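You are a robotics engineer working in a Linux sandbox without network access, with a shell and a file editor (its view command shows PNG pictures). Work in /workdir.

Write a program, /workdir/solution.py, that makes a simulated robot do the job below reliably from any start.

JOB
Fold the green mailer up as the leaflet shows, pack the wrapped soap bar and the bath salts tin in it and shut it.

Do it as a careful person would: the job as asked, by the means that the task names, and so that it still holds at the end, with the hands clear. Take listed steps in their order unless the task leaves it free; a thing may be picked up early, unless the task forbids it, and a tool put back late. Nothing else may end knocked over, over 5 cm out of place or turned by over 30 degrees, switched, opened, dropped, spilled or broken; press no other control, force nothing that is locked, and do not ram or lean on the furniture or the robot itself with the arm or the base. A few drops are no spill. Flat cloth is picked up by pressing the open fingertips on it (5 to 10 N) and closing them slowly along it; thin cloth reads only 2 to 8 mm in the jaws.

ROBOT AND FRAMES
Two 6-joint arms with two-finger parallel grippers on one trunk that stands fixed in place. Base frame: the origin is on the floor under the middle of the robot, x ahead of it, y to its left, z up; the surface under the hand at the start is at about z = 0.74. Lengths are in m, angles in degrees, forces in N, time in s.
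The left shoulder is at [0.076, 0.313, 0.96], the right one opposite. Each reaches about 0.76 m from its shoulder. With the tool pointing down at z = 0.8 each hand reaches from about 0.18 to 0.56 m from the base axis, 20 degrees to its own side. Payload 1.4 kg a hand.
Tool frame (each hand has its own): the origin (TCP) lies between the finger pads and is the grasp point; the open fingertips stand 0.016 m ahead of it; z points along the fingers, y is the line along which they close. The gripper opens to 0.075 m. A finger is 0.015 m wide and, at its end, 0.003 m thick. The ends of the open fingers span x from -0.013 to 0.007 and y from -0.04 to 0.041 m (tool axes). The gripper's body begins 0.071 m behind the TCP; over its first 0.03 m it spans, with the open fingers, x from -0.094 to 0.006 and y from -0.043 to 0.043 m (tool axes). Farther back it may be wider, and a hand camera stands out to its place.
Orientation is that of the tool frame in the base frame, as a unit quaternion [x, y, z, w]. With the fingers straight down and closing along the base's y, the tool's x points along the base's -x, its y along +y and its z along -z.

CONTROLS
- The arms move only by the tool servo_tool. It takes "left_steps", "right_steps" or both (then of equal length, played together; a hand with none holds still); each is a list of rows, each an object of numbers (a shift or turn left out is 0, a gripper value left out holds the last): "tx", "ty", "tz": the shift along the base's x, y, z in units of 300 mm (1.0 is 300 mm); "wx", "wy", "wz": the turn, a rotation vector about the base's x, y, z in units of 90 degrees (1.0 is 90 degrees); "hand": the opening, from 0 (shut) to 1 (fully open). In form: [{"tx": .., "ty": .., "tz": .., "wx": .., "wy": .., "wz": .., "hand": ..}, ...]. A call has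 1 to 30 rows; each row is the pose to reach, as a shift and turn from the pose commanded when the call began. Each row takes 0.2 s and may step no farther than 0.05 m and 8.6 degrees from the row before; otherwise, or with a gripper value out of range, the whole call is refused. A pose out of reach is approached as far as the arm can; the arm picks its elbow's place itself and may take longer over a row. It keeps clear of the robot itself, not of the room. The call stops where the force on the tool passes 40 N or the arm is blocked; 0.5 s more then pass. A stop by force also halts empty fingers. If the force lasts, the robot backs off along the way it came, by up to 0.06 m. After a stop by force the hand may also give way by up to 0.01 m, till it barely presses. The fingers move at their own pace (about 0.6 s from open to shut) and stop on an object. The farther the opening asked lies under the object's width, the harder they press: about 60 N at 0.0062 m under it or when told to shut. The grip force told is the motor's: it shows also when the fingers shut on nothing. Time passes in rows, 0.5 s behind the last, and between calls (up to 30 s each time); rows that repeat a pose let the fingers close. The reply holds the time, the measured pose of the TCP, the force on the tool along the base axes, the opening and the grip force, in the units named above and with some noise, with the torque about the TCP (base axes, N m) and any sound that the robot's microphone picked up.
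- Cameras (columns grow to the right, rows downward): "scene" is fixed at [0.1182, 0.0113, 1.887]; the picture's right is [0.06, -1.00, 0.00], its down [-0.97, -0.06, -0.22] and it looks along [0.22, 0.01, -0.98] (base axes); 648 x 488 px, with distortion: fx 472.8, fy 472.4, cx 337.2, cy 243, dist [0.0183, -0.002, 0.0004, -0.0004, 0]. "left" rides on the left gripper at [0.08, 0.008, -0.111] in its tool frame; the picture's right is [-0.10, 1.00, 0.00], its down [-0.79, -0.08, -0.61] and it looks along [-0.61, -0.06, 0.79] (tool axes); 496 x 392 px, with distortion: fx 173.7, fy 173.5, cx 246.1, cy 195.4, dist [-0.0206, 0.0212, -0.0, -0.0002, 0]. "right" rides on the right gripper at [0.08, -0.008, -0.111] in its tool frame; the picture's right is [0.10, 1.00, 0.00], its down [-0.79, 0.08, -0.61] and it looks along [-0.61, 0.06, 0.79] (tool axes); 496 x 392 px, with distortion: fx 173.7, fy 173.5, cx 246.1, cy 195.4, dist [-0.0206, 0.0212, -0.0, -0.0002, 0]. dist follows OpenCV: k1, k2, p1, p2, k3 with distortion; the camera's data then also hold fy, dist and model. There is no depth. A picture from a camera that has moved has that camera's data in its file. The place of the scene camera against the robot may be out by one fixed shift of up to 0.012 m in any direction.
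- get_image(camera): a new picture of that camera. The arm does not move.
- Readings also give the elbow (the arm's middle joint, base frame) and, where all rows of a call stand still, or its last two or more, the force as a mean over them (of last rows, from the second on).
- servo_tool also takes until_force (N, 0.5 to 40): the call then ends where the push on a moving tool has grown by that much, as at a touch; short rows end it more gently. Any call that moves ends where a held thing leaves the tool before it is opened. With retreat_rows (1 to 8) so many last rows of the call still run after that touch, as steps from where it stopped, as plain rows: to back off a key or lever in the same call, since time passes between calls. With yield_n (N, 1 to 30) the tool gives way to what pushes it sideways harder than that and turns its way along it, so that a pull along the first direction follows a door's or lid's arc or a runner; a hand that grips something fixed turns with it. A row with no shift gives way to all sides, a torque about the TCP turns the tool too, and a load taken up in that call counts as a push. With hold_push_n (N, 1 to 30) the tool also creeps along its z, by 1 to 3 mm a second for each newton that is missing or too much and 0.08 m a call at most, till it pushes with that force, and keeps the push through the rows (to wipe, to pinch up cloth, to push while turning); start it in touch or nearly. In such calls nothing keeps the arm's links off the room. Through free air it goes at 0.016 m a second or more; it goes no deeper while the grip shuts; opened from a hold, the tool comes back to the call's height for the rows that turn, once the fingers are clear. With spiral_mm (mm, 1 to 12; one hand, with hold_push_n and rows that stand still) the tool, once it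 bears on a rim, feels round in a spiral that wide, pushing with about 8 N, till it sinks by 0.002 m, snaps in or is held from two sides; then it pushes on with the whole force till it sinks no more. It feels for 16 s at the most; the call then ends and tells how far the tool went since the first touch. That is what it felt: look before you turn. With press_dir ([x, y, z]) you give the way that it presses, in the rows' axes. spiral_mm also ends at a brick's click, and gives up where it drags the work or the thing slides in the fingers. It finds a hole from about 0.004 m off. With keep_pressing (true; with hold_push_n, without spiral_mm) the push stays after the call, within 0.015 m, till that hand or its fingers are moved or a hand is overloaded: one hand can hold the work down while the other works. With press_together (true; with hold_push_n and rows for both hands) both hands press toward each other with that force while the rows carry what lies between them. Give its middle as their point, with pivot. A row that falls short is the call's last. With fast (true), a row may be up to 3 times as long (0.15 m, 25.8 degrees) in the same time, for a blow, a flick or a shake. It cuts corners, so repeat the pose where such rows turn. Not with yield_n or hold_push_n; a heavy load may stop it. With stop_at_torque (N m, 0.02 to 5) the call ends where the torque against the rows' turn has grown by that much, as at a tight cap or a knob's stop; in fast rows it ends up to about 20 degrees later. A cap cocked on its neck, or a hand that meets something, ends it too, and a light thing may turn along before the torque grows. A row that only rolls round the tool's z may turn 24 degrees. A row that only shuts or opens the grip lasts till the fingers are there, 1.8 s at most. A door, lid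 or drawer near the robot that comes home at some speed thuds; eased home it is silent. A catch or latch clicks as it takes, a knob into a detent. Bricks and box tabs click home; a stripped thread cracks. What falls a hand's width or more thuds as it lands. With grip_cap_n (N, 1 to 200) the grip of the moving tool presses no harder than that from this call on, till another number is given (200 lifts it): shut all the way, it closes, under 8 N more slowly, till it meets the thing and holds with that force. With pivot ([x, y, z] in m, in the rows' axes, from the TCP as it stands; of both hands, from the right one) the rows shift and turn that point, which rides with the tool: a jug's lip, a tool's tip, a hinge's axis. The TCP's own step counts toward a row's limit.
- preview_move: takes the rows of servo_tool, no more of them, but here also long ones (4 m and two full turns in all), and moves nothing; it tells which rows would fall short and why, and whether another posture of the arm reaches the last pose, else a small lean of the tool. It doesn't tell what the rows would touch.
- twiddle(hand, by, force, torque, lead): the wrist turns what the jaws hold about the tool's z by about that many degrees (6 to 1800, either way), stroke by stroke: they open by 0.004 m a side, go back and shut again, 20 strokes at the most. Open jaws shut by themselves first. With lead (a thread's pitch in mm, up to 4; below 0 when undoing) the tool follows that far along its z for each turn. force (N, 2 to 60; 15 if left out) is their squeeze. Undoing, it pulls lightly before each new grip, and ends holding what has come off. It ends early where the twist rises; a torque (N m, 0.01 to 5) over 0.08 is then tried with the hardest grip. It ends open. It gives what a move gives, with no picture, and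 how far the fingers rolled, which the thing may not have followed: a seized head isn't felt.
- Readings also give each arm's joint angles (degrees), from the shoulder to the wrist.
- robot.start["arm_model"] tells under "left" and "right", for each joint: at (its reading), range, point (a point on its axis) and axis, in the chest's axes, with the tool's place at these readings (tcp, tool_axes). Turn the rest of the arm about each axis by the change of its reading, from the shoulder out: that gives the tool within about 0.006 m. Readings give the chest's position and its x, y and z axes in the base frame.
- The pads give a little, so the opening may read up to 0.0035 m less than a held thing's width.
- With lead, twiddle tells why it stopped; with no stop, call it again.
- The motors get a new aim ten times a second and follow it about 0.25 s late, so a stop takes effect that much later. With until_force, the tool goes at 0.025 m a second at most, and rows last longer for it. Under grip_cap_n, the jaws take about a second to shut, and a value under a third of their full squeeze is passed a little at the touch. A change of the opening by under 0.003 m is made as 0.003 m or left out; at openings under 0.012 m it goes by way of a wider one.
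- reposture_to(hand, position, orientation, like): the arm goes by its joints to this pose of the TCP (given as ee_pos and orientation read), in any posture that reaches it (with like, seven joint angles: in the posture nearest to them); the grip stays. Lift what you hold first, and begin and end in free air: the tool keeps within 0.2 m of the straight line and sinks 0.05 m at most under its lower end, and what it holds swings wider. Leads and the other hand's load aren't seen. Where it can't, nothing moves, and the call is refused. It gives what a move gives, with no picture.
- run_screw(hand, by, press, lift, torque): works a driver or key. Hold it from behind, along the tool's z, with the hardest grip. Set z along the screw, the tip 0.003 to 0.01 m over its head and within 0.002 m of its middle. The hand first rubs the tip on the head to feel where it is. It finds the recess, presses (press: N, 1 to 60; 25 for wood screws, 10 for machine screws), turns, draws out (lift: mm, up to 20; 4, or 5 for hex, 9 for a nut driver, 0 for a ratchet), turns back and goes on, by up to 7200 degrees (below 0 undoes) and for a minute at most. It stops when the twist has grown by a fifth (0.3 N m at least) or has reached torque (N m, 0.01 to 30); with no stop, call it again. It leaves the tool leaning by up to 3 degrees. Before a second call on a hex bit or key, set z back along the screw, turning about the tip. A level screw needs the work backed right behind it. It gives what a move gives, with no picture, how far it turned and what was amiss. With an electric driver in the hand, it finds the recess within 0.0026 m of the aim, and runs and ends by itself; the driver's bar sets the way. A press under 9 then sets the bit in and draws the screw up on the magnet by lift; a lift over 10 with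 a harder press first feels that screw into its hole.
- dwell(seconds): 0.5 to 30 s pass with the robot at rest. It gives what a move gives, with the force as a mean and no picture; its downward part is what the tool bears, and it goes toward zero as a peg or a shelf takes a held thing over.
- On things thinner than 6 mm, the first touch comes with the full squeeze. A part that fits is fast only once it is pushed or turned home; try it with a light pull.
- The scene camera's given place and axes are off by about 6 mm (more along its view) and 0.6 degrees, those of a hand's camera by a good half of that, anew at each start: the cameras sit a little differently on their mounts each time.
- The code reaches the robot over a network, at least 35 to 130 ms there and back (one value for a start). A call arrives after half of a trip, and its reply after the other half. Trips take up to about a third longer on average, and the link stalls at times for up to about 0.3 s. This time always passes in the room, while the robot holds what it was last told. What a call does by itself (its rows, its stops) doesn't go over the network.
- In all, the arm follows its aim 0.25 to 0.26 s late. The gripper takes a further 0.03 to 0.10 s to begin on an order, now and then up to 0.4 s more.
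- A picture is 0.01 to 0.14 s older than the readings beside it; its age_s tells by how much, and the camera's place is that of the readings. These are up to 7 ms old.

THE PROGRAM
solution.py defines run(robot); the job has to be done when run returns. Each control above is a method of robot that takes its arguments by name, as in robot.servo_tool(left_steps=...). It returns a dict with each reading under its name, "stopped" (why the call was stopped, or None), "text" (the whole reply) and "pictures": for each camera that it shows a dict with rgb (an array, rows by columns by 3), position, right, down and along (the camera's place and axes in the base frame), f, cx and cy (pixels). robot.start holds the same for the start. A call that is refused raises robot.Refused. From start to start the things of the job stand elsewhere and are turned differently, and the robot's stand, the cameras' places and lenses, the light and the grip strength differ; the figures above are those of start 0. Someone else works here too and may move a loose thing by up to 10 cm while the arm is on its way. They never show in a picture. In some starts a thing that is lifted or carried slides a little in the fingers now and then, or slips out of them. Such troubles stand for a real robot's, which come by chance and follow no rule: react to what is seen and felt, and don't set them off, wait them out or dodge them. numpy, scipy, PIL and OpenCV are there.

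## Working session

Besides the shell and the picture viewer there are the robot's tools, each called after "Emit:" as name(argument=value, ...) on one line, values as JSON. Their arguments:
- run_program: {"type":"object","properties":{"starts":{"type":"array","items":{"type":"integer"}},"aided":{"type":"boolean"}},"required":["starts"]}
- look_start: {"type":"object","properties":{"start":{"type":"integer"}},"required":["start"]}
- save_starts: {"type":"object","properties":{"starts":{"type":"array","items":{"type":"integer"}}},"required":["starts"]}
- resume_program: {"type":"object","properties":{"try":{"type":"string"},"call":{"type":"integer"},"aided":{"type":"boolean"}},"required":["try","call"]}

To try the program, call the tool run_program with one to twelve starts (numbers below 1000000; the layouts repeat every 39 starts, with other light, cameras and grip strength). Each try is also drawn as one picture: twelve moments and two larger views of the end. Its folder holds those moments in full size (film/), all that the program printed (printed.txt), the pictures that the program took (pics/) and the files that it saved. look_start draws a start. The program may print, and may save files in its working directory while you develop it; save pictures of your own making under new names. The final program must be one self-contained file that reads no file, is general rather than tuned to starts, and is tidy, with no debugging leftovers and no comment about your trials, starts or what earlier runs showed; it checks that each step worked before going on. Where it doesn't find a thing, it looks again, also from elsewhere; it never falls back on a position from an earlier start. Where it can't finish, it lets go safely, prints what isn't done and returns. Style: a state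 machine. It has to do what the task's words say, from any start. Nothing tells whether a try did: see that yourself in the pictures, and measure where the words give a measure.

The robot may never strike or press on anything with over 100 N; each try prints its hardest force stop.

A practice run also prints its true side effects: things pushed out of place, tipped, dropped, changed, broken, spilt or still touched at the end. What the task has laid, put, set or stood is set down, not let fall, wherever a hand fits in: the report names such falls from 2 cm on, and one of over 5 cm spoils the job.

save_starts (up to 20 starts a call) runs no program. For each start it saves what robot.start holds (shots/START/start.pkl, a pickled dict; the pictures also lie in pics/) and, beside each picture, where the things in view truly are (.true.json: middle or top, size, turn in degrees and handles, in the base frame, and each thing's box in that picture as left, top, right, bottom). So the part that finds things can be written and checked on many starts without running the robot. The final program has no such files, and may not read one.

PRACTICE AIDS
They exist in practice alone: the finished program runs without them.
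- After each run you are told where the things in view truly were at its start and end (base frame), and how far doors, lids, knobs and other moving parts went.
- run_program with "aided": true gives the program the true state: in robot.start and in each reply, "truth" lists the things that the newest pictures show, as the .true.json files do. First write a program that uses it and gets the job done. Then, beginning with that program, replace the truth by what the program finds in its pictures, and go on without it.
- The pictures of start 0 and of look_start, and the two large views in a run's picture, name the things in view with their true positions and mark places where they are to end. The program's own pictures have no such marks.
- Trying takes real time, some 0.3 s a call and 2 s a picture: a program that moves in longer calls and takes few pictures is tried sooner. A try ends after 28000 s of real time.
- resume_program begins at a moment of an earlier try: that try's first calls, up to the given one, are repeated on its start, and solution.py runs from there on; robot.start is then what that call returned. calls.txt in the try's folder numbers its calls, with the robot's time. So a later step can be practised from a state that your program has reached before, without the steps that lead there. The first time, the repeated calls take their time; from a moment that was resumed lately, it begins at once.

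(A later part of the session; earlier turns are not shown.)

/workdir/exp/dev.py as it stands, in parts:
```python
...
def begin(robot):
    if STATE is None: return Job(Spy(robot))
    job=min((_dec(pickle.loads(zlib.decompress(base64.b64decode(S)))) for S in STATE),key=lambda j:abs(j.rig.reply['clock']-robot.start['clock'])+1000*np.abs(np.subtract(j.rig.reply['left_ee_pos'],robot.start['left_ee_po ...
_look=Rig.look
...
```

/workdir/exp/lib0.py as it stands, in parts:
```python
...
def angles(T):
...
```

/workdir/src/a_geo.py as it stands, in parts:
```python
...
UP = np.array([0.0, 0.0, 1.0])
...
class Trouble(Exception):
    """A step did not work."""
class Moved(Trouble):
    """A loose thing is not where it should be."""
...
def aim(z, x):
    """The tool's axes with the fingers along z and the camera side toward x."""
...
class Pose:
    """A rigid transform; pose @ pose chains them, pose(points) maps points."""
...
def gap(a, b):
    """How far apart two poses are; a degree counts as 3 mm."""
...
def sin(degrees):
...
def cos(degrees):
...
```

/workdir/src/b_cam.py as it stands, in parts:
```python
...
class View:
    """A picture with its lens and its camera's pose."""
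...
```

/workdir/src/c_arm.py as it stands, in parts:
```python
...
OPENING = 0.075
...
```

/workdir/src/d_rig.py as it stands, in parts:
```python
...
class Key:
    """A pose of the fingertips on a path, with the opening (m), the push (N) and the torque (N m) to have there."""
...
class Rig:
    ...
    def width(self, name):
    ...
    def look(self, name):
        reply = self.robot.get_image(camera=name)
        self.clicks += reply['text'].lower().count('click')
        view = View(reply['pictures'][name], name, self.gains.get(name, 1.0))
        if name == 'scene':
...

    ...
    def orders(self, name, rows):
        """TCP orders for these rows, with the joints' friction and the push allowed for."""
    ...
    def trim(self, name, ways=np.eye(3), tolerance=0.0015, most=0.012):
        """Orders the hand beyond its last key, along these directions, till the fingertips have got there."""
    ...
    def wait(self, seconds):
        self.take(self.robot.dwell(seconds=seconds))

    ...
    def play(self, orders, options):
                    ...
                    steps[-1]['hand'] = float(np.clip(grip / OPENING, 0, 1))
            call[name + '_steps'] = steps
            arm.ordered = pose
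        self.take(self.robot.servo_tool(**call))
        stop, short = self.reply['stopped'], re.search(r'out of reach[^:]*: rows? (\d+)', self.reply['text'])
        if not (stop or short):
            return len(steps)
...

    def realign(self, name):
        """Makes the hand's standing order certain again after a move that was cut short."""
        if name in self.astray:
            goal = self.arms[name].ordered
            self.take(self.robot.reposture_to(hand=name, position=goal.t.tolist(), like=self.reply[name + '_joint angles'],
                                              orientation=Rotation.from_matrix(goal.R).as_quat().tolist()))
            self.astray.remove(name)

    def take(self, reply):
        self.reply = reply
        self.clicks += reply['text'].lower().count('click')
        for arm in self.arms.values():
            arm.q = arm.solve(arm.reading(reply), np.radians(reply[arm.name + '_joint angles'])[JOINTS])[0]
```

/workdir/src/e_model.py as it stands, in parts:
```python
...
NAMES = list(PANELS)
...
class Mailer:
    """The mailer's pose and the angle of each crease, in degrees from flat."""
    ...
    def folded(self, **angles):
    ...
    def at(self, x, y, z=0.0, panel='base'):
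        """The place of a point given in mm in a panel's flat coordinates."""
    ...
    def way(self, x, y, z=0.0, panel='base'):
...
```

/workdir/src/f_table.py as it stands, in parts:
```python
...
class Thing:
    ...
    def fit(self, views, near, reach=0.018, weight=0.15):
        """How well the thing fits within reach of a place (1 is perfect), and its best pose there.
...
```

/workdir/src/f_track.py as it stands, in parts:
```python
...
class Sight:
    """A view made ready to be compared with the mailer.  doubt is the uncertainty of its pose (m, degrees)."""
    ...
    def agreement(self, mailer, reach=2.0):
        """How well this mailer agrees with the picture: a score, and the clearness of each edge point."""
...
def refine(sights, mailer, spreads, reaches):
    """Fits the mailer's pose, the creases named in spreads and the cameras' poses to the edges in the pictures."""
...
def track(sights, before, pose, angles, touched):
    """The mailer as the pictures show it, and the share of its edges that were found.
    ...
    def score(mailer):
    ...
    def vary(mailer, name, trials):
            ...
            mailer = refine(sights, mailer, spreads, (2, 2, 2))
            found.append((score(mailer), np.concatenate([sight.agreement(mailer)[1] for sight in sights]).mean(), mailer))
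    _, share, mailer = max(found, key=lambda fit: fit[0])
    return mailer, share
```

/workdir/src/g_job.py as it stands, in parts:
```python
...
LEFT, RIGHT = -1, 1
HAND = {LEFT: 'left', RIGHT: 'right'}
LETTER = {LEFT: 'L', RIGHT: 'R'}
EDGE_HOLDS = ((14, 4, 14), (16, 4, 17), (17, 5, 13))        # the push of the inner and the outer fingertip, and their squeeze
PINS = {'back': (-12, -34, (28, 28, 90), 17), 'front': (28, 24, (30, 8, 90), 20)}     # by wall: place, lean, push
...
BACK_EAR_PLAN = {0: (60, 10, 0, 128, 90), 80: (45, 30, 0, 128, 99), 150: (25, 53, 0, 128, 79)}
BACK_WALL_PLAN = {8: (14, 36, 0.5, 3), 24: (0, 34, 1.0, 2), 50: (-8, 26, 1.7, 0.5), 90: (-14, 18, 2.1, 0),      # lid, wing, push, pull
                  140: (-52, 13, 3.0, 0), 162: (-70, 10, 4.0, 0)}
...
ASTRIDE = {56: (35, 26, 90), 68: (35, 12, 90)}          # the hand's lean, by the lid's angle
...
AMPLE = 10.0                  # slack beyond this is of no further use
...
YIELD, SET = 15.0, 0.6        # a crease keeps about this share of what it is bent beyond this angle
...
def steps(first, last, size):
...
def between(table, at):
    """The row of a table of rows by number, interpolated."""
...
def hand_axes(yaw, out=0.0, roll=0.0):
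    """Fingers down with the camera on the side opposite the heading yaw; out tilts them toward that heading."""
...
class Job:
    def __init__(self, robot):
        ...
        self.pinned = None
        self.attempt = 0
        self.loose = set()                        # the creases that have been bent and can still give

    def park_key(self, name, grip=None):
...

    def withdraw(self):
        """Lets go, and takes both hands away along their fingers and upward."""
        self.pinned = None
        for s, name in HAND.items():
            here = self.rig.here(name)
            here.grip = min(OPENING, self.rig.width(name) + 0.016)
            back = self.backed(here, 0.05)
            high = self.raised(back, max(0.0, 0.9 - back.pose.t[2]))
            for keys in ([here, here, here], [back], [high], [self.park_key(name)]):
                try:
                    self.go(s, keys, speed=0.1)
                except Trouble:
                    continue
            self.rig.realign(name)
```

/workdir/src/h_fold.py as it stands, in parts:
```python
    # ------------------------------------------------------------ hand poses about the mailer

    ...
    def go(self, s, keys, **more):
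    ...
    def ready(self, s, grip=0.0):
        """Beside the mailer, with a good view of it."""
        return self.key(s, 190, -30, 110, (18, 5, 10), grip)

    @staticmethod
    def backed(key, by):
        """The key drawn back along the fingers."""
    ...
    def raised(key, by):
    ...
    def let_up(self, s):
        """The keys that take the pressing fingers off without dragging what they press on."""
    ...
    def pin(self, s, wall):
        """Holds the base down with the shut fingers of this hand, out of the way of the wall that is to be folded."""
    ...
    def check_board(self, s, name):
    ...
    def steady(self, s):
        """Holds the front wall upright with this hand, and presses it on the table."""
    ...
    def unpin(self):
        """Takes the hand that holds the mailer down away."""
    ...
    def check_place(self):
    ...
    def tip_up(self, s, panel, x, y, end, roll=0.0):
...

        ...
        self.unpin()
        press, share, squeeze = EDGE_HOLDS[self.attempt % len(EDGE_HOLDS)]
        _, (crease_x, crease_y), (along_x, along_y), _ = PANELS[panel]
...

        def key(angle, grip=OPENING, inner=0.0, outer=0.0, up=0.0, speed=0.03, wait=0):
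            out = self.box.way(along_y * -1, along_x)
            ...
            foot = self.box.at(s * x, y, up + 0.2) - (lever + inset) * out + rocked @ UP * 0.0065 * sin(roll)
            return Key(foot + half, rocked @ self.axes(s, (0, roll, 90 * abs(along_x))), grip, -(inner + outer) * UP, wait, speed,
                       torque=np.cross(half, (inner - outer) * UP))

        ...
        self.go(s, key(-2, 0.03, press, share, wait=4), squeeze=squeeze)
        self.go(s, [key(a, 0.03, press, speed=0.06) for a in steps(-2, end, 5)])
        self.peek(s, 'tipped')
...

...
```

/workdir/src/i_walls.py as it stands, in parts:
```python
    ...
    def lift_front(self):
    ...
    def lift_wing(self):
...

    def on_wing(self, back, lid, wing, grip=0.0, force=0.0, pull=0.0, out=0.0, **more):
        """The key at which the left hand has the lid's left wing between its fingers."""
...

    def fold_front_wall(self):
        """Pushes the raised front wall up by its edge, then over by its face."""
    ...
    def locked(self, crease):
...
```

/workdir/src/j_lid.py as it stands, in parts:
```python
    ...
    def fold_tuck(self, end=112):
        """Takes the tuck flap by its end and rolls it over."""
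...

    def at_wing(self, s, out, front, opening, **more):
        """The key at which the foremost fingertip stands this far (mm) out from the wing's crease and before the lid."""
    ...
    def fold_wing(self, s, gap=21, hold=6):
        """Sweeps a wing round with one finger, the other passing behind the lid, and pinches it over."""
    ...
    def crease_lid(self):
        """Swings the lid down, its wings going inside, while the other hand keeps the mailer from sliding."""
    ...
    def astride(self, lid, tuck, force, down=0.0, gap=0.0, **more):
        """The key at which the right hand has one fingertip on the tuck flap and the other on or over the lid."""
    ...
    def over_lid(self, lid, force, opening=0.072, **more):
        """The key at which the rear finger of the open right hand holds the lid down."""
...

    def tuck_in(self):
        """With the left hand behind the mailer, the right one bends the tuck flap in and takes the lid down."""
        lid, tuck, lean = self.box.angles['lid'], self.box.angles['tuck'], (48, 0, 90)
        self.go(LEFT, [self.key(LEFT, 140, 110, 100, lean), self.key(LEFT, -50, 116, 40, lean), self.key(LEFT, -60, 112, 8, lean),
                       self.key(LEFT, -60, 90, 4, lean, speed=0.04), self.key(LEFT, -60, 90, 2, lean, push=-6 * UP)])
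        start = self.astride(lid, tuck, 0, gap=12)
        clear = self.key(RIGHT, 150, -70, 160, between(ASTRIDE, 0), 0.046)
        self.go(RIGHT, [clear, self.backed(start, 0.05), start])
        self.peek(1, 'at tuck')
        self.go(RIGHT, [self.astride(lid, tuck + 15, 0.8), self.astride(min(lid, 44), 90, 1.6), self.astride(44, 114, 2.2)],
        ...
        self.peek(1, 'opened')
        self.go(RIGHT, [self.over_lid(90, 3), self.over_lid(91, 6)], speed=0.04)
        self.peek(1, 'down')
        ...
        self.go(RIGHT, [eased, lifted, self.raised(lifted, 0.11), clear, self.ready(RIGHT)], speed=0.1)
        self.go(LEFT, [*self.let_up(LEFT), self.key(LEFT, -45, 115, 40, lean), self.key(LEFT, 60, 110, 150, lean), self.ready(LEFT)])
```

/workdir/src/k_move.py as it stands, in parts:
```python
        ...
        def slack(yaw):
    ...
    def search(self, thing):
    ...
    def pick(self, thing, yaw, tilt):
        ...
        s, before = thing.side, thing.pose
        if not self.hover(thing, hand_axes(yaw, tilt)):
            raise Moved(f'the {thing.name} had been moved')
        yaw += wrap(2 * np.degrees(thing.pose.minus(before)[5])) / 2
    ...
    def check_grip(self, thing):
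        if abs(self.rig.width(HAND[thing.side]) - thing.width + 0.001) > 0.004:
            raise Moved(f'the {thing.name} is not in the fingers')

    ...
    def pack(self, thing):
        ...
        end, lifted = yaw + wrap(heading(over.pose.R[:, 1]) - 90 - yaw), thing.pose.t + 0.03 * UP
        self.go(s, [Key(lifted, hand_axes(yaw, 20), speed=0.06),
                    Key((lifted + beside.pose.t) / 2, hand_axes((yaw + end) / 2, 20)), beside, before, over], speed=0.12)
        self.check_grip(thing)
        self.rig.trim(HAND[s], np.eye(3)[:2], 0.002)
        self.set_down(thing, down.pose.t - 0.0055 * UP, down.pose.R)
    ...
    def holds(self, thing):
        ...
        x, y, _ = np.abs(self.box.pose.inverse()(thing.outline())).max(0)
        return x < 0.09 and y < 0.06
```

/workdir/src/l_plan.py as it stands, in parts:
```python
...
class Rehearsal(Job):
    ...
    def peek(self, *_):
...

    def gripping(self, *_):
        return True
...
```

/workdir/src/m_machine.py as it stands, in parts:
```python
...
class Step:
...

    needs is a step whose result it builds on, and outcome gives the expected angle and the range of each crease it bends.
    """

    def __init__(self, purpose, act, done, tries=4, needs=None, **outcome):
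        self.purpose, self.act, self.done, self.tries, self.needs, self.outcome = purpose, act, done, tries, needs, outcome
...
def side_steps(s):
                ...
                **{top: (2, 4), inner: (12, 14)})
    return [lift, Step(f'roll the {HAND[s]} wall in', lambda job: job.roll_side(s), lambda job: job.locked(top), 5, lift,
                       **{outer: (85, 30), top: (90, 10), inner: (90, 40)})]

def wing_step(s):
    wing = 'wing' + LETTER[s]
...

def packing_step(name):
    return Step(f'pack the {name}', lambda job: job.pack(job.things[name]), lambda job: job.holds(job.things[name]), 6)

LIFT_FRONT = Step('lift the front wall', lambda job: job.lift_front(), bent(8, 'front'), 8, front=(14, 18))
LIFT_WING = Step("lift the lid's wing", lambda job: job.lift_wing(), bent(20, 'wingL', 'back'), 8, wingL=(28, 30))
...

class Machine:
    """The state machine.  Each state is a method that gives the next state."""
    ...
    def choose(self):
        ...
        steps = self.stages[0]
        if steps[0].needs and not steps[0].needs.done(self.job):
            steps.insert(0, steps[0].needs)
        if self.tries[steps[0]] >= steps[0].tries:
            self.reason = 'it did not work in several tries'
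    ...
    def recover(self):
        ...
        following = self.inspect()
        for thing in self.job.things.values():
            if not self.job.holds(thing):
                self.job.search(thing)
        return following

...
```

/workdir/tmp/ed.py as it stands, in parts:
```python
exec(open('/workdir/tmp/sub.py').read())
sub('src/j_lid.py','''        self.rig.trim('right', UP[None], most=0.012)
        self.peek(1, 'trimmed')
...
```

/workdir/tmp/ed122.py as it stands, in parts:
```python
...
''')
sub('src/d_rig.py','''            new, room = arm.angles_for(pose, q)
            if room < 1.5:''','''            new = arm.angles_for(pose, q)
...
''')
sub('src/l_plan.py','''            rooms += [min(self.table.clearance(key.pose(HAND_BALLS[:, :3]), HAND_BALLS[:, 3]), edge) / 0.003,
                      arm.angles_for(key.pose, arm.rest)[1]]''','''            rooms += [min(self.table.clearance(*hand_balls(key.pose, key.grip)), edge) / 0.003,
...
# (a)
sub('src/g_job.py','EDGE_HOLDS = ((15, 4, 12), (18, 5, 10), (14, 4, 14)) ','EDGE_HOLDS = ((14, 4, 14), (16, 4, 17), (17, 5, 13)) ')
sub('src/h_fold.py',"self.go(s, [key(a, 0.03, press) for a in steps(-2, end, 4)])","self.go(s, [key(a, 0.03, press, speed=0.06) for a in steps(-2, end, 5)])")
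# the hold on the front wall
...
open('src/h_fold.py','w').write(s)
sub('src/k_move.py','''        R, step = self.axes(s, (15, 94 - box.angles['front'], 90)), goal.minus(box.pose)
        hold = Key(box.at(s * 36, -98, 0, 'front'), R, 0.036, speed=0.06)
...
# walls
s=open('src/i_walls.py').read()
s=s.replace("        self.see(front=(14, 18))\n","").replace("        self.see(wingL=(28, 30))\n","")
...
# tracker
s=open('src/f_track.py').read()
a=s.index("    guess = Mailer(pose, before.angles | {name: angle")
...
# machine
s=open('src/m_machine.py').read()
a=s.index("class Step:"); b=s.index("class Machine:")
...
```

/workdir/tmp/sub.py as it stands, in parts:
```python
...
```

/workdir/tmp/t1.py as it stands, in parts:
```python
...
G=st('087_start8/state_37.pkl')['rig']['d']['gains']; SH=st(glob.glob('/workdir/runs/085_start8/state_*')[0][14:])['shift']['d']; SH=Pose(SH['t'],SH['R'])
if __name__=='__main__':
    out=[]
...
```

```bash
cd /workdir && ls -t tmp/*.py | head -24 | tr '\n' ' '; echo; grep -l "see_" tmp/*.py; cat tmp/ld.py | head -30; cat src/e_model.py | sed -n 1,137p | grep -v "^$" | head -130
```

```text
tmp/empty.py tmp/ed.py tmp/crop.py tmp/s2.py tmp/s1.py tmp/ld.py tmp/dry.py tmp/ed122.py tmp/bd.py tmp/bk.py tmp/drym.py tmp/rk.py tmp/q1.py tmp/e.py tmp/r1.py tmp/upto.py tmp/slk.py tmp/ed1.py tmp/q.py tmp/t2.py tmp/t1.py tmp/a2.py tmp/seem.py tmp/a1.py 
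exec(open('/workdir/tmp/base.py').read())
_src=open('/workdir/exp/dev.py').read()
exec(_src[:_src.index('def save(')].replace("def note(","def _note("))
def load(f):
    j=_dec(pickle.load(open(f,'rb'))); return j
def hand_cloud(grip=0.0):
    F=FINGERS.copy(); F[:,1]+=np.sign(F[:,1])*grip/2
    up=np.array([mm(x,y*(np.interp(z,(55,87),(24,36))+grip*500),-z) for z in range(58,87,4) for y in (-1,0,1) for x in np.linspace(np.interp(z,(55,87),(-72,-94)),6,12)])
    body=np.array([mm(x,y,-z) for z in (87,102,117) for y in np.linspace(-43,43,9) for x in np.linspace(-94,6,11)])
    sph=np.array([unit(v) for v in itertools.product((-1,0,1),repeat=3) if any(v)])
    balls=np.vstack([b[:3]+sph*b[3] for b in (mm(80,0,-127,24),mm(45,0,-125,15),mm(-44,0,-150,38),mm(-44,0,-200,38),mm(-44,0,-250,38))])
    return np.vstack([F,up,body,balls])
from scipy.spatial import cKDTree
_PTS={}
for n in NAMES:
    lo,hi=OUTLINE[n].min(0),OUTLINE[n].max(0); G=np.array([(x,y,0) for x in np.arange(lo[0],hi[0]+1e-9,0.002) for y in np.arange(lo[1],hi[1]+1e-9,0.002)])
    _PTS[n]=G[panel_at(G)==NAMES.index(n)]
def cloud(box,names): return np.vstack([box.panels[n](_PTS[n]) for n in names])
def dist(A,B): return 1000*cKDTree(B).query(A)[0].min()
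# ---------------------------------------------------------------- the mailer's shape
def _panels():
    """The flat blank in mm, x to the right and y toward the lid.
    For each panel: the panel it hangs on, a point of its crease, the crease's axis, its outline.
    """
    ear = [(88.4, 58.5), (137, 58.5), (139.5, 61), (139.5, 101), (115, 114.5), (88.4, 116.5)]
    notch = [(-10.5, -117.6), (-7.4, -110.2), (0, -107.1), (7.4, -110.2), (10.5, -117.6)]
    corner = [(77.7, 227.3), (77.7, 263), (76, 271.5), (71.2, 279), (64, 283.8), (55.5, 285.5)]
    panels = {
        'base': (None, None, None, [(-90.8, -56), (90.8, -56), (90.8, 56), (-90.8, 56)]),
        'front': ('base', (0, -56), (-1, 0), [(-88.4, -56), (-88.4, -117.6), *notch, (88.4, -117.6), (88.4, -56)]),
        'back': ('base', (0, 56), (1, 0), [(-88.4, 56), (88.4, 56), (88.4, 118), (-88.4, 118)]),
        'lid': ('back', (0, 118), (1, 0), [(-82.6, 118), (82.6, 118), (82.6, 227.3), (-82.6, 227.3)]),
        'tuck': ('lid', (0, 227.3), (1, 0), corner + [(-x, y) for x, y in corner[::-1]])}
    for side, s in (('R', 1), ('L', -1)):
        for name, parent, x, outline in (
                ('outer', 'base', 90.8, [(90.8, -56), (152.8, -56), (152.8, 56), (90.8, 56)]),
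                ('top', 'outer' + side, 152.8, [(152.8, -53.6), (157.6, -53.6), (157.6, 53.6), (152.8, 53.6)]),
                ('inner', 'top' + side, 157.6, [(157.6, -53.6), (217, -50.5), (217, 50.5), (157.6, 53.6)]),
                ('earF', 'front', 88.4, [(x, -y) for x, y in ear[::-1]]),
                ('earB', 'back', 88.4, ear),
                ('wing', 'lid', 82.6, [(82.6, 122), (95, 124), (110, 134), (124, 150), (135.5, 167), (135.5, 204),
                                       (82.6, 223.5)])):
            panels[name + side] = (parent, (s * x, 0), (0, -s), [(s * a, b) for a, b in outline[::s]])
    return panels
PANELS = _panels()
NAMES = list(PANELS)
OUTLINE = {name: np.array([mm(x, y, 0) for x, y in panel[3]]) for name, panel in PANELS.items()}
def _along(outline, step):
    """Points along an outline, and its direction at each."""
    points, ways = [], []
    for a, b in zip(outline, np.roll(outline, -1, 0)):
        count = max(1, int(np.linalg.norm(b - a) / step))
        points += [a + (b - a) * (k + 0.5) / count for k in range(count)]
        ways += [unit(b - a)] * count
    return np.array(points), np.array(ways)
_RIMS = [_along(OUTLINE[name], 0.005) for name in NAMES]
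RIM, RIM_WAY = (np.vstack(part) for part in zip(*_RIMS))
RIM_PANEL = np.concatenate([np.full(len(points), i) for i, (points, _) in enumerate(_RIMS)])
FINE_OUTLINE = {name: np.array([a + (b - a) * k / 4 for a, b in zip(Q, np.roll(Q, -1, 0)) for k in range(4)])
                for name, Q in OUTLINE.items()}
def _flat_map():
    numbers = np.full((640, 640), -1, np.int16)
    for i, name in enumerate(NAMES):
        cv2.fillPoly(numbers, [np.round((OUTLINE[name][:, :2] * 1000 + 320) * 16).astype(np.int32)], i, shift=4)
    return numbers
def panel_at(points, numbers=_flat_map()):
    """The number of the panel at each of these points of the flat blank, or -1."""
    cells = np.clip(points[..., :2] * 1000 + 320.5, 0, 639).astype(int)
    return numbers[cells[..., 1], cells[..., 0]]
def lineage(name):
    """A panel and those that it hangs on."""
    return [name] + lineage(PANELS[name][0]) if name else []
RIM_CUT = panel_at(RIM + 0.0018 * np.cross(RIM_WAY, UP)) < 0            # cut edges, as against creases
RIM_HANGS_ON = np.array([[crease in lineage(name) for crease in NAMES] for name in NAMES])[RIM_PANEL]
class Mailer:
    """The mailer's pose and the angle of each crease, in degrees from flat."""
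    def __init__(self, pose, angles=None):
        self.pose = pose
        self.angles = {name: 0.0 for name in NAMES[1:]} | (angles or {})
        self.panels = {'base': pose}
        for name, (parent, point, axis, _) in list(PANELS.items())[1:]:
            R, point = turn((*axis, 0), self.angles[name]), mm(*point, 0)
            self.panels[name] = self.panels[parent] @ Pose(point - R @ point, R)
        self.R = np.array([panel.R for panel in self.panels.values()])
        self.t = np.array([panel.t for panel in self.panels.values()])
    @staticmethod
    def lying(x, y, yaw, angles=None):
        return Mailer(Pose((x, y, TABLE + CARD / 2), rz(yaw)), angles)
    @property
    def yaw(self):
        return heading(self.pose.R[:, 0])
    def folded(self, **angles):
        return Mailer(self.pose, self.angles | angles)
    def at(self, x, y, z=0.0, panel='base'):
        """The place of a point given in mm in a panel's flat coordinates."""
        return self.panels[panel](mm(x, y, z))
    def way(self, x, y, z=0.0, panel='base'):
        return self.panels[panel].R @ vec(x, y, z)
    def outlines(self):
        return [self.panels[name](OUTLINE[name]) for name in NAMES]
    def pierced(self, panel, points):
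        """How far (mm) these points reach through a panel from its outer face."""
        local = self.panels[panel].inverse()(points)
        hull = cv2.convexHull(OUTLINE[panel][:, :2].astype(np.float32))[:, 0]
        edge, to = np.roll(hull, -1, 0) - hull, local[:, None, :2] - hull
        within = (edge[:, 0] * to[..., 1] >= edge[:, 1] * to[..., 0]).all(1)
        return 1000 * (local[within, 2].max(initial=0) + CARD / 2)
    def rim(self, chosen=slice(None)):
        """Points along all outlines, and the outlines' direction there."""
        R, t = self.R[RIM_PANEL[chosen]], self.t[RIM_PANEL[chosen]]
        return np.einsum('nij,nj->ni', R, RIM[chosen]) + t, np.einsum('nij,nj->ni', R, RIM_WAY[chosen])
    def hides(self, points, eye):
        """Which of these points a panel hides from the eye."""
        local, eye = (points - self.t[:, None]) @ self.R, (eye - self.t[:, None]) @ self.R
        beyond = local[..., 2] * np.sign(eye[..., 2]) < -0.7 * CARD
        crossing = eye + (local - eye) * (eye[..., 2] / np.where(beyond, eye[..., 2] - local[..., 2], 1))[..., None]
        return (beyond & (panel_at(crossing) == np.arange(len(NAMES))[:, None])).any(0)
    def silhouette(self, view):
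        mask = np.zeros((view.h, view.w), np.uint8)
        for name in NAMES:
            points = (view.pose.inverse() @ self.panels[name])(FINE_OUTLINE[name])
            points = points[points[:, 2] > 0.01]
            if len(points) > 2:
                cv2.fillPoly(mask, [np.round(view.lens(points) * 16).astype(np.int32)], 1, shift=4)
        return mask
```

```bash
cd /workdir && grep -l "see_" tmp/* 2>/dev/null | head; ls *.py; cat tmp/base.py | head; ls runs/134_start7/see_* | wc -l; du -sh runs; df -h . | tail -1
```

```text
mk.py
solution.py
import pickle,glob,sys,json
exec(''.join(open(f).read() for f in sorted(glob.glob('/workdir/src/[a-y]_*.py'))))
np.set_printoptions(precision=3,suppress=True,linewidth=200)
note=print
def loadview(f):
    d=pickle.load(open(f,'rb'))
    v=View(dict(rgb=d['rgb'],position=d['t'],right=d['R'][:,0],down=d['R'][:,1],along=d['R'][:,2],f=d['f'][0],fy=d['f'][1],cx=d['c'][0],cy=d['c'][1],dist=d['k']),d['name']); v.d=d
    if 'q' in d and d['name']!='scene': v.q=d['q'][d['name']]
    return v
def startof(s): return pickle.load(open(f'/workdir/shots/{s}/start.pkl','rb'))
54
5.7G	runs
/dev/vda        252G  7.4G   74G  10% /
```

```bash
cd /workdir && grep -rl "see_" --include=*.py . | grep -v "^./runs\|solution" | head; cat src/b_cam.py | sed -n 1,40p
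```

```text
./exp/ops.py
# ---------------------------------------------------------------- pictures

TABLE_COLOUR = vec(122, 130, 121)       # every camera is balanced to show the table like this


def greenness(colour):
    return (colour[..., 1] - (colour[..., 0] + colour[..., 2]) / 2) / (colour.sum(-1) + 30)


def warmth(colour):
    return (colour[..., 0] - colour[..., 2]) / (colour.sum(-1) + 30)


class View:
    """A picture with its lens and its camera's pose."""

    def __init__(self, picture, name, gains=1.0):
        self.name = name
        self.rgb = picture['rgb']
        self.h, self.w = self.rgb.shape[:2]
        axes = np.column_stack([picture['right'], picture['down'], picture['along']])
        self.told = Pose(picture['position'], Rotation.from_matrix(axes).as_matrix())
        self.pose = self.told
        self.f = vec(picture['f'], picture.get('fy', picture['f']))
        self.c = vec(picture['cx'], picture['cy'])
        self.k = np.array(picture.get('dist', np.zeros(5)), float)
        self.balance(gains)

    def balance(self, gains):
        self.colour = (self.rgb * gains).astype(np.float32)
        self.soft = cv2.GaussianBlur(self.colour, (0, 0), 0.7)
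        self.green = greenness(self.soft)

    def lens(self, P):
        z = np.maximum(P[..., 2], 1e-3)
        x, y = np.clip(P[..., 0] / z, -2.2, 2.2), np.clip(P[..., 1] / z, -2.2, 2.2)
        r2, k = x * x + y * y, self.k
        g = 1 + r2 * (k[0] + r2 * (k[1] + r2 * k[4]))
        u = x * g + 2 * k[2] * x * y + k[3] * (r2 + 2 * x * x)
        v = y * g + k[2] * (r2 + 2 * y * y) + 2 * k[3] * x * y
```

```bash
cd /workdir && cat > tmp/tk.py <<'EOF'
"""tk.py files: the tracker on dumps; prints the cases where a crease is off"""
exec(open('/workdir/tmp/base.py').read())
import time
def sights_of(d):
    out=[]
    for v in d['views']:
        rgb=cv2.imdecode(np.frombuffer(v['png'],np.uint8),1)[...,::-1]
        V=View(dict(rgb=rgb,position=v['t'],right=v['R'][:,0],down=v['R'][:,1],along=v['R'][:,2],f=v['f'][0],fy=v['f'][1],cx=v['c'][0],cy=v['c'][1],dist=v['k']),v['name'],v['gains'])
        out.append(Sight(V,v['doubt']))
    return out
def errs(A,T):
    e={k:A[k]-T[k] for k in T if not k.startswith(('top','inner'))}
    for s in 'LR':
        if 'top'+s in T and 'inner'+s in T: e['ti'+s]=A['top'+s]+A['inner'+s]-T['top'+s]-T['inner'+s]
    return ' '.join(f'{k}{v:+.0f}' for k,v in e.items() if abs(v)>8)
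if __name__=='__main__':
  n=0;t0=time.process_time()
  for f in sys.argv[1:]:
    d=pickle.load(open(f,'rb'))
    if not d['true']: continue
    b=Mailer(Pose(*d['before'][:2]),d['before'][2])
    m,share=track(sights_of(d),b,Pose(*d['pose']),d['angles'],d['touched']); n+=1
    old,new=errs(d['got'][2],d['true'][2]),errs(m.angles,d['true'][2])
    if old or new: print(f[5:].replace('_start','s').replace('/see_',' ')[:-4],f"{d['got'][3]:.2f} [{old}] -> {share:.2f} [{new}]",flush=True)
  print(n,'cases',round((time.process_time()-t0)/n,2),'s each')
EOF
cat > /tmp/e2.py <<'EOF'
exec(open('/workdir/tmp/sub.py').read())
sub('src/f_track.py', """    _, share, mailer = max(found, key=lambda fit: fit[0])
    return mailer, share""", """    mailer, views = max(found, key=lambda fit: fit[0])[1:]
    for sight, pose in zip(sights, views):
        sight.view.pose = pose
    for name in sorted(expected, key=NAMES.index):          # a crease may also have gone where it was not expected
        other = vary(mailer, name, np.arange(-40, 130, 5))
        if score(other) > score(mailer) + 5:
            expected[name], spreads[name] = (other.angles[name], 10), 10
            mailer = refine(sights, other, spreads, (4, 3, 2))
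    return mailer, np.concatenate([sight.agreement(mailer)[1] for sight in sights]).mean()""")
sub('src/f_track.py', "found.append((score(mailer), np.concatenate([sight.agreement(mailer)[1] for sight in sights]).mean(), mailer))", "found.append((score(mailer), mailer, [sight.view.pose for sight in sights]))")
EOF
python3 /tmp/e2.py; export OMP_NUM_THREADS=1 OPENBLAS_NUM_THREADS=1; (timeout 560 python3 -u tmp/tk.py runs/134_start7/see_*.pkl runs/134_start4/see_0[45]*.pkl > tmp/k1.txt &  timeout 560 python3 -u tmp/tk.py runs/134_start5/see_0[1-6]*.pkl runs/134_start6/see_0[23]*.pkl > tmp/k2.txt; wait); cat tmp/k1.txt tmp/k2.txt | cut -c1-150
```

```text
134s7 0510 0.54 [lid-14 wingR+76] -> 0.80 []
134s7 0519 0.61 [lid-11 wingR+87] -> 0.74 []
134s7 0523 0.76 [wingR+98] -> 0.83 []
134s7 0536 0.81 [wingR+103] -> 0.84 []
134s7 0549 0.78 [wingR+105] -> 0.82 []
134s7 0567 0.78 [wingR+115] -> 0.80 []
134s7 0590 0.85 [wingR+132] -> 0.90 []
134s7 0612 0.83 [wingR+132] -> 0.90 []
134s4 0527 0.71 [wingL-17] -> 0.89 []
71 cases 2.69 s each
134s5 0347 0.94 [] -> 0.92 [earFR-88]
134s5 0519 0.62 [lid-11 wingR+19 wingL-17] -> 0.86 []
74 cases 3.36 s each
```

```bash
cd /workdir && export OMP_NUM_THREADS=1 OPENBLAS_NUM_THREADS=1; sed -e "s#^exec(open('/workdir/tmp/base.py').read())#exec(open('/workdir/tmp/base.py').read().replace(\"sorted(glob.glob('/workdir/src/[a-y]_*.py'))\",\"sorted(glob.glob('/tmp/srcx/[a-y]_*.py'))\"))#" tmp/tk.py > tmp/tk2.py; rm -rf /tmp/srcx; cp -r src /tmp/srcx; sed -i 's/^        if score(other) > score(mailer) + 5:/        if score(other) > score(mailer) + 2: print("    gain",name,round(mailer.angles[name]),round(other.angles[name]),round(score(other)-score(mailer),1))\n&/' /tmp/srcx/f_track.py; python3 -u tmp/tk2.py runs/134_start7/see_05*.pkl runs/134_start7/see_06*.pkl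 runs/134_start4/see_0527.pkl runs/134_start5/see_03*.pkl runs/134_start5/see_0519.pkl | cut -c1-120
```

```text
    gain lid -22 -5 89.0
    gain tuck 62 55 32.9
    gain wingR 96 10 40.2
134s7 0510 0.54 [lid-14 wingR+76] -> 0.80 []
    gain lid -20 -10 49.4
    gain wingR 97 10 31.6
134s7 0519 0.61 [lid-11 wingR+87] -> 0.74 []
    gain wingR 107 10 39.4
134s7 0523 0.76 [wingR+98] -> 0.83 []
    gain tuck 53 55 2.1
    gain wingR 112 10 13.4
134s7 0536 0.81 [wingR+103] -> 0.84 []
    gain lid -19 -20 5.0
    gain wingR 114 10 7.8
134s7 0549 0.78 [wingR+105] -> 0.82 []
    gain wingR 113 0 17.4
134s7 0567 0.78 [wingR+115] -> 0.80 []
    gain wingR 114 -20 86.2
134s7 0590 0.85 [wingR+132] -> 0.90 []
    gain lid 89 90 42.2
    gain tuck 88 90 10.9
    gain wingR 114 -20 93.6
134s7 0612 0.83 [wingR+132] -> 0.90 []
    gain lid -18 -15 116.1
    gain wingL 80 100 15.4
134s4 0527 0.71 [wingL-17] -> 0.89 []
    gain earFR 87 0 5.7
134s5 0347 0.94 [] -> 0.92 [earFR-88]
    gain lid -21 -10 122.1
    gain wingR 21 10 29.2
    gain wingL 83 95 24.7
134s5 0519 0.62 [lid-11 wingR+19 wingL-17] -> 0.86 []
17 cases 4.16 s each
```

```bash
cd /workdir && cat > /tmp/e3.py <<'EOF'
exec(open('/workdir/tmp/sub.py').read())
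import re
def cut(path, start, end, new):
    s=open(path).read(); i=s.index(start); j=s.index(end,i); open(path,'w').write(s[:i]+new+s[j:])
sub('src/f_track.py', "score(mailer) + 5:", "score(mailer) + 10:")
# lifting edges
sub('src/g_job.py', "EDGE_HOLDS = ((14, 4, 14), (16, 4, 17), (17, 5, 13))        # the push of the inner and the outer fingertip, and their squeeze",
 "EDGE_HOLDS = ((16, 4, 17, 3), (16, 4, 17, 0), (19, 4, 20, 3), (17, 5, 13, 0))     # push of each fingertip, squeeze, inward push")
sub('src/h_fold.py', "press, share, squeeze = EDGE_HOLDS", "press, share, squeeze, inward = EDGE_HOLDS")
sub('src/h_fold.py', "def key(angle, grip=OPENING, inner=0.0, outer=0.0, up=0.0, speed=0.03, wait=0):", "def key(angle, grip=OPENING, inner=0.0, outer=0.0, up=0.0, speed=0.03, wait=0, along=0.0):")
sub('src/h_fold.py', """grip, -(inner + outer) * UP, wait, speed,
                       torque=np.cross(half, (inner - outer) * UP))""", """grip,
                       -(inner + outer) * UP - along * out, wait, speed, torque=np.cross(half, (inner - outer) * UP))""")
sub('src/h_fold.py', "self.go(s, [key(a, 0.03, press, speed=0.06) for a in steps(-2, end, 5)])", "self.go(s, [key(a, 0.03, press, speed=0.06, along=np.interp(a, (0, 10), (0, inward))) for a in steps(-2, end, 5)])")
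# the wing and the back wall
cut('src/i_walls.py', "    def on_wing(", "    def fold_front_wall(", '''    def on_wing(self, s, back, lid, wing, grip=0.0, out=0.0, force=0.0, pull=0.0, **more):
        """The key at which a hand has the lid's wing between its fingers, out mm short of their full depth."""
        name, slant = 'wing' + LETTER[s], -14
        box = self.box.folded(back=back, lid=lid, **{name: wing})
        R = aim(box.way(-s * cos(slant), sin(slant), 0, name), box.way(0, -1, 0, name))
        return Key(box.at(s * 99, 180, 0, name) - R[:, 2] * out / 1000, R, grip, box.way(0, pull, force, 'back'), **more)

    def take_lid(self, out):
        """Pins the base down and takes the lid by its left wing.  A lid that lies low is lifted as the fingers close."""
        self.pin(RIGHT, 'back')
        back, lid, rest = (self.box.angles[name] for name in ('back', 'lid', 'wingL'))
        steep, wing = max(lid, 22 - back), max(rest, np.interp(back + lid, (10, 40), (36, 10)))
        start = self.on_wing(LEFT, back, steep, wing, 0.032, 75)
        beside = self.box.at(-135.5, 179, 0, 'wingL') + self.box.way(-0.022, 0, 0.005, 'lid')

        def nearing(share, grip, **more):
            place = self.on_wing(LEFT, back, lid + share * (steep - lid), rest + share * (wing - rest), out=out).pose.t
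            return Key(place, start.pose.R, grip, **more)

        self.go(LEFT, [start, Key(beside, start.pose.R, speed=0.06), nearing(0.15, 0.03, speed=0.04)])
        self.peek(LEFT, 'astride')
        self.go(LEFT, [nearing(share, grip, speed=0.02, wait=wait)
                       for share, grip, wait in ((0.3, 0.016, 2), (0.6, 0.007, 0), (1, 0.0, 5))], squeeze=60)
        self.peek(LEFT, 'gripped')
        self.check_board(LEFT, 'wing')

    def raise_lid(self, out=20, end=76):
        """Bends the back wall's crease a first time, so that the lid stands off the table and gives a full hold."""
        self.take_lid(out)
        first, rest = max(self.box.angles['back'], 0) + 8, SET * (end - YIELD)

        def key(back, force=0.0, grip=0.0, out=out, **more):
            return self.on_wing(LEFT, back, np.interp(back, (8, 24), (14, 0)), 30, grip, out, force, force and 2.5, **more)

        self.go(LEFT, [key(a, a / 35) for a in steps(first, end, 8)], speed=0.08)
        self.peek(LEFT, 'raised')
        self.go(LEFT, [key(a) for a in steps(end, rest, 10)], speed=0.08)
        self.go(LEFT, [key(rest, grip=0.032, wait=3), key(rest, grip=0.032, out=75), self.ready(LEFT)])

    def fold_back_wall(self):
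        """Folds the back wall over by the lid's wing, the lid staying upright."""
        self.take_lid(0)

        def key(*angles, **more):
            return self.on_wing(LEFT, *angles, **more)

        self.go(LEFT, [key(a, lid, wing, force=force, pull=pull) for a in steps(self.box.angles['back'] + 8, 162, 8)
                       for lid, wing, force, pull in [between(BACK_WALL_PLAN, a)]], speed=0.08)
        self.rig.trim('left', self.box.folded(back=162).way(0, 0, 1, 'back')[None], most=0.02)
        self.peek(LEFT, 'back over')
        self.rig.wait(12)
        self.go(LEFT, [key(a, np.interp(a, (88, 162), (-24, -70)), 10, force=np.interp(a, (88, 162), (0, 2)))
                       for a in steps(150, 88, 10)], speed=0.08)
        self.go(LEFT, [key(88, -24, 10, 0.04, wait=3), key(88, -24, 15, 0.04, 55),
                       self.key(LEFT, 220, 60, 150, (50, 0, 20)), self.ready(LEFT)])

''')
sub('src/g_job.py', "BACK_WALL_PLAN = {8: (14, 36, 0.5, 3), 24: (0, 34, 1.0, 2), 50:", "BACK_WALL_PLAN = {24: (0, 30, 1.0, 2), 50:")
sub('src/j_lid.py', "    def at_wing(", '''    def bend_wing(self, s, end=82):
        """Takes a wing by its edge and rolls it round, which puts no load on the lid's own crease."""
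        self.steady(-s)
        back, lid, first = (self.box.angles[name] for name in ('back', 'lid', 'wing' + LETTER[s]))
        rest = SET * (end - YIELD)

        def key(wing, grip=0.0, out=12, **more):
            return self.on_wing(s, back, lid, wing, grip, out, **more)

        self.go(s, [key(first, 0.036, 85), key(first, 0.036, speed=0.06)])
        self.go(s, key(first, wait=5), squeeze=40)
        self.check_board(s, 'wing')
        self.go(s, [key(a) for a in steps(first, end, 10)], speed=0.08)
        self.peek(s, 'wing bent')
        self.go(s, [*[key(a) for a in steps(end, rest, 10)], key(rest, 0.036, wait=3), key(rest, 0.036, 75)], speed=0.08)
        self.go(s, self.ready(s))

    def at_wing(''')
# a place to wait that can be reached
sub('src/g_job.py', """        return self.key(s, 190, -30, 110, (18, 5, 10), grip)
""", """        keys = (self.key(s, 190, y, 110, (18, front, 10), grip) for y, front in ((-30, 5), (-70, 15), (-110, 25)))
        return next((key for key in keys if self.slack(s, key) > 2), self.park_key(HAND[s], grip))
""")
sub('src/l_plan.py', """    def gripping(self, *_):""", """    def slack(self, *_):
        return AMPLE

    def gripping(self, *_):""")
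cut('src/g_job.py', "    def withdraw(self):", "    # ------------------------------------------------------------ hand poses", '''    def withdraw(self):
        """Eases off and lets go, then takes both hands away along their fingers and upward."""
        order, self.pinned, ways = sorted(HAND, key=lambda s: bool(self.pinned and self.pinned[0] == s)), None, []
        for s in order:
            here = self.rig.here(HAND[s])
            free = Key(here.pose.t, here.pose.R, min(OPENING, self.rig.width(HAND[s]) + 0.016), wait=2)
            back = self.backed(free, 0.05)
            ways.insert(0, (s, here))
            ways += [(s, key) for key in (free, back, self.raised(back, max(0.0, 0.9 - back.pose.t[2])), self.park_key(HAND[s]))]
        for s, key in ways:
            with contextlib.suppress(Trouble):
                self.go(s, key, speed=0.1)

''')
# refusals
sub('src/d_rig.py', "self.take(self.robot.servo_tool(**call))", "self.ask('servo_tool', **call)")
sub('src/d_rig.py', "self.take(self.robot.dwell(seconds=seconds))", "self.ask('dwell', seconds=seconds)")
cut('src/d_rig.py', "    def realign(", "        self.clicks += reply['text'].lower().count('click')\n        for arm", '''    def realign(self, name):
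        """Makes the hand's standing order certain again after a move that was cut short."""
        goal = self.arms[name].ordered
        with contextlib.suppress(Trouble):
            if name in self.astray:
                self.ask('reposture_to', hand=name, position=goal.t.tolist(), like=self.reply[name + '_joint angles'],
                         orientation=Rotation.from_matrix(goal.R).as_quat().tolist())
                self.astray.remove(name)

    def ask(self, control, **arguments):
        try:
            self.reply = reply = getattr(self.robot, control)(**arguments)
        except self.robot.Refused as refusal:
            raise Trouble(f'a move was refused: {refusal}') from None
''')
sub('src/d_rig.py', """            call[name + '_steps'] = steps
            arm.ordered = pose
        self.ask('servo_tool', **call)
""", """            call[name + '_steps'] = steps
        self.ask('servo_tool', **call)
        for name, rows in orders.items():
            self.arms[name].ordered = rows[-1][0]
""")
# packing
sub('src/k_move.py', "        if not self.hover(thing, hand_axes(yaw, tilt)):\n", "        if not self.hover(thing, hand_axes(yaw, tilt)) or self.holds(thing):\n")
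sub('src/k_move.py', "        return x < 0.09 and y < 0.06", "        return self.locked('front') and x < 0.09 and y < 0.06")
sub('src/k_move.py', """        self.go(s, [Key(lifted, hand_axes(yaw, 20), speed=0.06),
                    Key((lifted + beside.pose.t) / 2, hand_axes((yaw + end) / 2, 20)), beside, before, over], speed=0.12)
        self.check_grip(thing)
""", """        way = [Key(lifted, hand_axes(yaw, 20), speed=0.06),
               Key((lifted + beside.pose.t) / 2, hand_axes((yaw + end) / 2, 20)), beside, before, over]
        try:
            self.go(s, way, speed=0.12)
            self.check_place()
        except Trouble:
            self.check_grip(thing)
            if gap(self.rig.keys[HAND[s]].pose, way[0].pose) > 0.05:
                self.go(s, way[::-1], speed=0.12)
            self.set_down(thing, thing.pose.t, way[0].pose.R)
            raise
        self.check_grip(thing)
""")
sub('src/k_move.py', """            raise Moved(f'the {thing.name} is not in the fingers')""", """            self.lost.add(thing.name)
            raise Moved(f'the {thing.name} is not in the fingers')""")
sub('src/g_job.py', "        self.attempt = 0\n", "        self.attempt = 0\n        self.lost = set()                         # the things that have to be looked for\n")
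sub('exp/dev.py', "job.__dict__.setdefault('loose',set()); job.rig", "job.__dict__.setdefault('loose',set()); job.__dict__.setdefault('lost',set()); job.rig")
# the machine
sub('src/m_machine.py', "needs is a step whose result it builds on,", "needs are the steps whose results it builds on,")
sub('src/m_machine.py', "tries=4, needs=None,", "tries=4, needs=(),")
sub('src/m_machine.py', "lambda job: job.locked(top), 5, lift,", "lambda job: job.locked(top), 5, [lift],")
cut('src/m_machine.py', "def wing_step(s):", "def packing_step", '''def wing_steps(s):
    wing = 'wing' + LETTER[s]
    bend = Step(f'bend the {HAND[s]} wing', lambda job: job.bend_wing(s), bent(28, wing), **{wing: (40, 25)})
    return [bend, Step(f'fold the {HAND[s]} wing', lambda job: job.fold_wing(s), bent(82, wing), 4, [bend], **{wing: (92, 30)})]


''')
cut('src/m_machine.py', "LIFT_FRONT = ", "class Machine", '''LIFT_FRONT = Step('lift the front wall', lambda job: job.lift_front(), bent(8, 'front'), 12, front=(14, 18))
LIFT_WING = Step("lift the lid's wing", lambda job: job.lift_wing(),
                 lambda job: bent(20, 'wingL')(job) or RAISE_LID.done(job), 12, wingL=(28, 30))
RAISE_LID = Step('raise the lid', lambda job: job.raise_lid(), bent(24, 'back', 'lid'), 5, [LIFT_WING],
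                 back=(36, 25), lid=(0, 20), wingL=(28, 20))
FLAPS = [Step('fold the tuck flap', lambda job: job.fold_tuck(), bent(42, 'tuck'), tuck=(58, 30)),
         *wing_steps(LEFT), *wing_steps(RIGHT)]
CREASE_LID = Step('crease the lid', lambda job: job.crease_lid(), bent(28, 'lid'), 4, FLAPS, lid=(42, 25))
STAGES = [       # the steps of one stage are done with the mailer in one place
    [LIFT_FRONT, LIFT_WING, RAISE_LID],
    [Step('fold the back wall up', lambda job: job.fold_back_wall(),
          lambda job: job.box.angles['back'] > 72 and job.box.angles['lid'] < 0, 4,
          back=(86, 25), lid=(-30, 25), wingL=(24, 24), earBL=(-20, 30), earBR=(-20, 30)),
     Step('fold the front wall up', lambda job: job.fold_front_wall(), bent(70, 'front'), 4, [LIFT_FRONT],
          front=(88, 30), earFL=(-10, 30), earFR=(-10, 30)),
     *[ear_step(s, wall) for s in (LEFT, RIGHT) for wall in ('back', 'front')], *side_steps(RIGHT), *side_steps(LEFT)],
    FLAPS,
    [packing_step('soap'), packing_step('tin'), CREASE_LID,
     Step('shut the lid', lambda job: job.shut(), lambda job: job.is_shut(), 5, [CREASE_LID], lid=(91, 45), tuck=(88, 35))]]


''')
sub('src/m_machine.py', """        if steps[0].needs and not steps[0].needs.done(self.job):
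            steps.insert(0, steps[0].needs)
""", """        while wanting := [step for step in steps[0].needs if not step.done(self.job)]:
            steps.insert(0, wanting[0])
""")
sub('src/m_machine.py', """        for thing in self.job.things.values():
            if not self.job.holds(thing):
                self.job.search(thing)
""", """        while self.job.lost:
            self.job.search(self.job.things[self.job.lost.pop()])
""")
sub('src/j_lid.py', """    def tuck_in(self):
        \"\"\"With the left hand behind the mailer, the right one bends the tuck flap in and takes the lid down.\"\"\"
        lid, tuck, lean = self.box.angles['lid'], self.box.angles['tuck'], (48, 0, 90)
        self.go(LEFT, [self.key(LEFT, 140, 110, 100, lean), self.key(LEFT, -50, 116, 40, lean), self.key(LEFT, -60, 112, 8, lean),
                       self.key(LEFT, -60, 90, 4, lean, speed=0.04), self.key(LEFT, -60, 90, 2, lean, push=-6 * UP)])
        start = self.astride(lid, tuck, 0, gap=12)
        clear = self.key(RIGHT, 150, -70, 160, between(ASTRIDE, 0), 0.046)
        self.go(RIGHT, [clear, self.backed(start, 0.05), start])
""", """    def tuck_in(self):
        \"\"\"Bends the tuck flap in and takes the lid down till the flap has entered behind the front wall.\"\"\"
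        lid, tuck = self.box.angles['lid'], self.box.angles['tuck']
        start = self.astride(lid, tuck, 0, gap=12)
        self.go(RIGHT, [self.backed(start, 0.05), start])
""")
cut('src/j_lid.py', "        self.go(RIGHT, [self.over_lid(90, 3)", "        self.go(LEFT, [*self.let_up(LEFT)", '''
    def shut(self):
        """With the left hand as a stop behind the mailer, the right one tucks the flap in and presses the lid home."""
        self.unpin()
        lean, clear = (48, 0, 90), self.key(RIGHT, 150, -70, 160, between(ASTRIDE, 0), 0.046)
        self.go(LEFT, [self.key(LEFT, 140, 110, 100, lean), self.key(LEFT, -50, 116, 40, lean), self.key(LEFT, -60, 112, 8, lean),
                       self.key(LEFT, -60, 90, 4, lean, speed=0.04), self.key(LEFT, -60, 90, 2, lean, push=-6 * UP)])
        self.go(RIGHT, clear)
        if self.box.angles['lid'] < 70:
            self.tuck_in()
        else:
            over = self.over_lid(self.box.angles['lid'] - 10, 0)
            self.go(RIGHT, [self.raised(over, 0.06), over])
        self.go(RIGHT, [self.over_lid(90, 3), self.over_lid(91, 6)], speed=0.04)
        self.peek(1, 'down')
        self.rig.wait(6)
        eased, lifted = self.let_up(RIGHT)
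        self.go(RIGHT, [eased, lifted, self.raised(lifted, 0.11), clear, self.ready(RIGHT)], speed=0.1)
''')
open('src/j_lid.py','a').write('''
    def is_shut(self):
        return self.box.angles['lid'] >= 87 and min(self.box.angles[flap] for flap in ('tuck', 'wingL', 'wingR')) > 70
''')
EOF
python3 /tmp/e3.py && head -16 src/a_geo.py && tail -5 src/j_lid.py && for s in 3 4 6; do grep "SEE" runs/134_start$s/log.txt | tail -1 | sed -E 's/ear[FB][LR]=[^ ]* //g' | cut -c1-250; done
```

```text
Traceback (most recent call last):
  File "/tmp/e3.py", line 93, in <module>
    sub('src/g_job.py', """        return self.key(s, 190, -30, 110, (18, 5, 10), grip)
    ~~~^^^^^^^^^^^^^^^^^^^^^^^^^^^^^^^^^^^^^^^^^^^^^^^^^^^^^^^^^^^^^^^^^^^^^^^^^^^^^^^^
  File "<string>", line 2, in sub
AssertionError: ('/workdir/src/g_job.py', '        return self.key(s, 190, -30, 110, (18, 5, 10), grip)\n')
```

```bash
cd /workdir && cat tmp/sub.py; grep -n "190, -30" src/*.py; grep -n "def ready" -A3 src/*.py
```

```text
def sub(f,a,b,n=1):
    f='/workdir/'+f; s=open(f).read(); assert s.count(a)>=1,(f,a); open(f,'w').write(s.replace(a,b) if n==0 else s.replace(a,b,n))
src/h_fold.py:27:        return self.key(s, 190, -30, 110, (18, 5, 10), grip)
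src/h_fold.py:25:    def ready(self, s, grip=0.0):
src/h_fold.py-26-        """Beside the mailer, with a good view of it."""
src/h_fold.py-27-        return self.key(s, 190, -30, 110, (18, 5, 10), grip)
src/h_fold.py-28-
```

```bash
cd /workdir && cp old/src_134/*.py src/ && python3 /tmp/e1.py && python3 /tmp/e2.py && python3 - <<'EOF'
s=open('/tmp/e3.py').read()
s=s.replace("""sub('src/g_job.py', \"\"\"        return self.key(s, 190""","""sub('src/h_fold.py', \"\"\"        return self.key(s, 190""")
s=s.replace("j=s.index(end,i);","j=s.index(end,i) if end else len(s);")
s=s.replace('''"    # ------------------------------------------------------------ hand poses", ''','None, ')
s=s.replace("""                self.go(s, key, speed=0.1)

''')""","""                self.go(s, key, speed=0.1)
''')""")
open('/tmp/e3.py','w').write(s)
EOF
python3 /tmp/e3.py && head -18 src/a_geo.py && tail -5 src/j_lid.py && for s in 3 4 6; do grep "SEE" runs/134_start$s/log.txt | tail -1 | sed -E 's/ear[FB][LR]=[^ ]* //g' | cut -c1-250; done
```

```text
import collections
import itertools
import re

import numpy as np
import cv2
from scipy.ndimage import median_filter, minimum_filter1d
from scipy.optimize import least_squares
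from scipy.spatial.transform import Rotation

TABLE = 0.740                 # height of the table top
CARD = 0.002                  # thickness of the board
SIDES = ('left', 'right')
UP = np.array([0.0, 0.0, 1.0])
DOWN = np.diag([-1.0, 1.0, -1.0])      # fingers straight down, camera toward the robot


class Trouble(Exception):
        self.go(RIGHT, [eased, lifted, self.raised(lifted, 0.11), clear, self.ready(RIGHT)], speed=0.1)
        self.go(LEFT, [*self.let_up(LEFT), self.key(LEFT, -45, 115, 40, lean), self.key(LEFT, 60, 110, 150, lean), self.ready(LEFT)])

    def is_shut(self):
        return self.box.angles['lid'] >= 87 and min(self.box.angles[flap] for flap in ('tuck', 'wingL', 'wingR')) > 70
[567] SEE 0.93 4.9s at [0.376 0.01 ] -89.2 off [-9.9 -8.1 -6.1] err [ 1.1 -0.6 -0.8] tilt 0 lid*=89(-3) tuck*=88(-0) wingR=95(+2) wingL=95(+1)
[623] SEE 0.94 4.7s at [0.39  0.018] -80.4 off [-5.4 -4.3  1. ] err [-0.2 -0.   0.3] tilt 0 lid*=89(-3) tuck*=88(+0) wingR=94(-0) wingL=95(-0)
[553] SEE 0.94 4.9s at [0.401 0.017] -90.5 off [-10.5  -5.9  -4.2] err [-0.7 -0.9 -0.2] tilt 0 lid*=89(-3) tuck*=88(+0) wingR=96(+2) wingL=95(+1)
```

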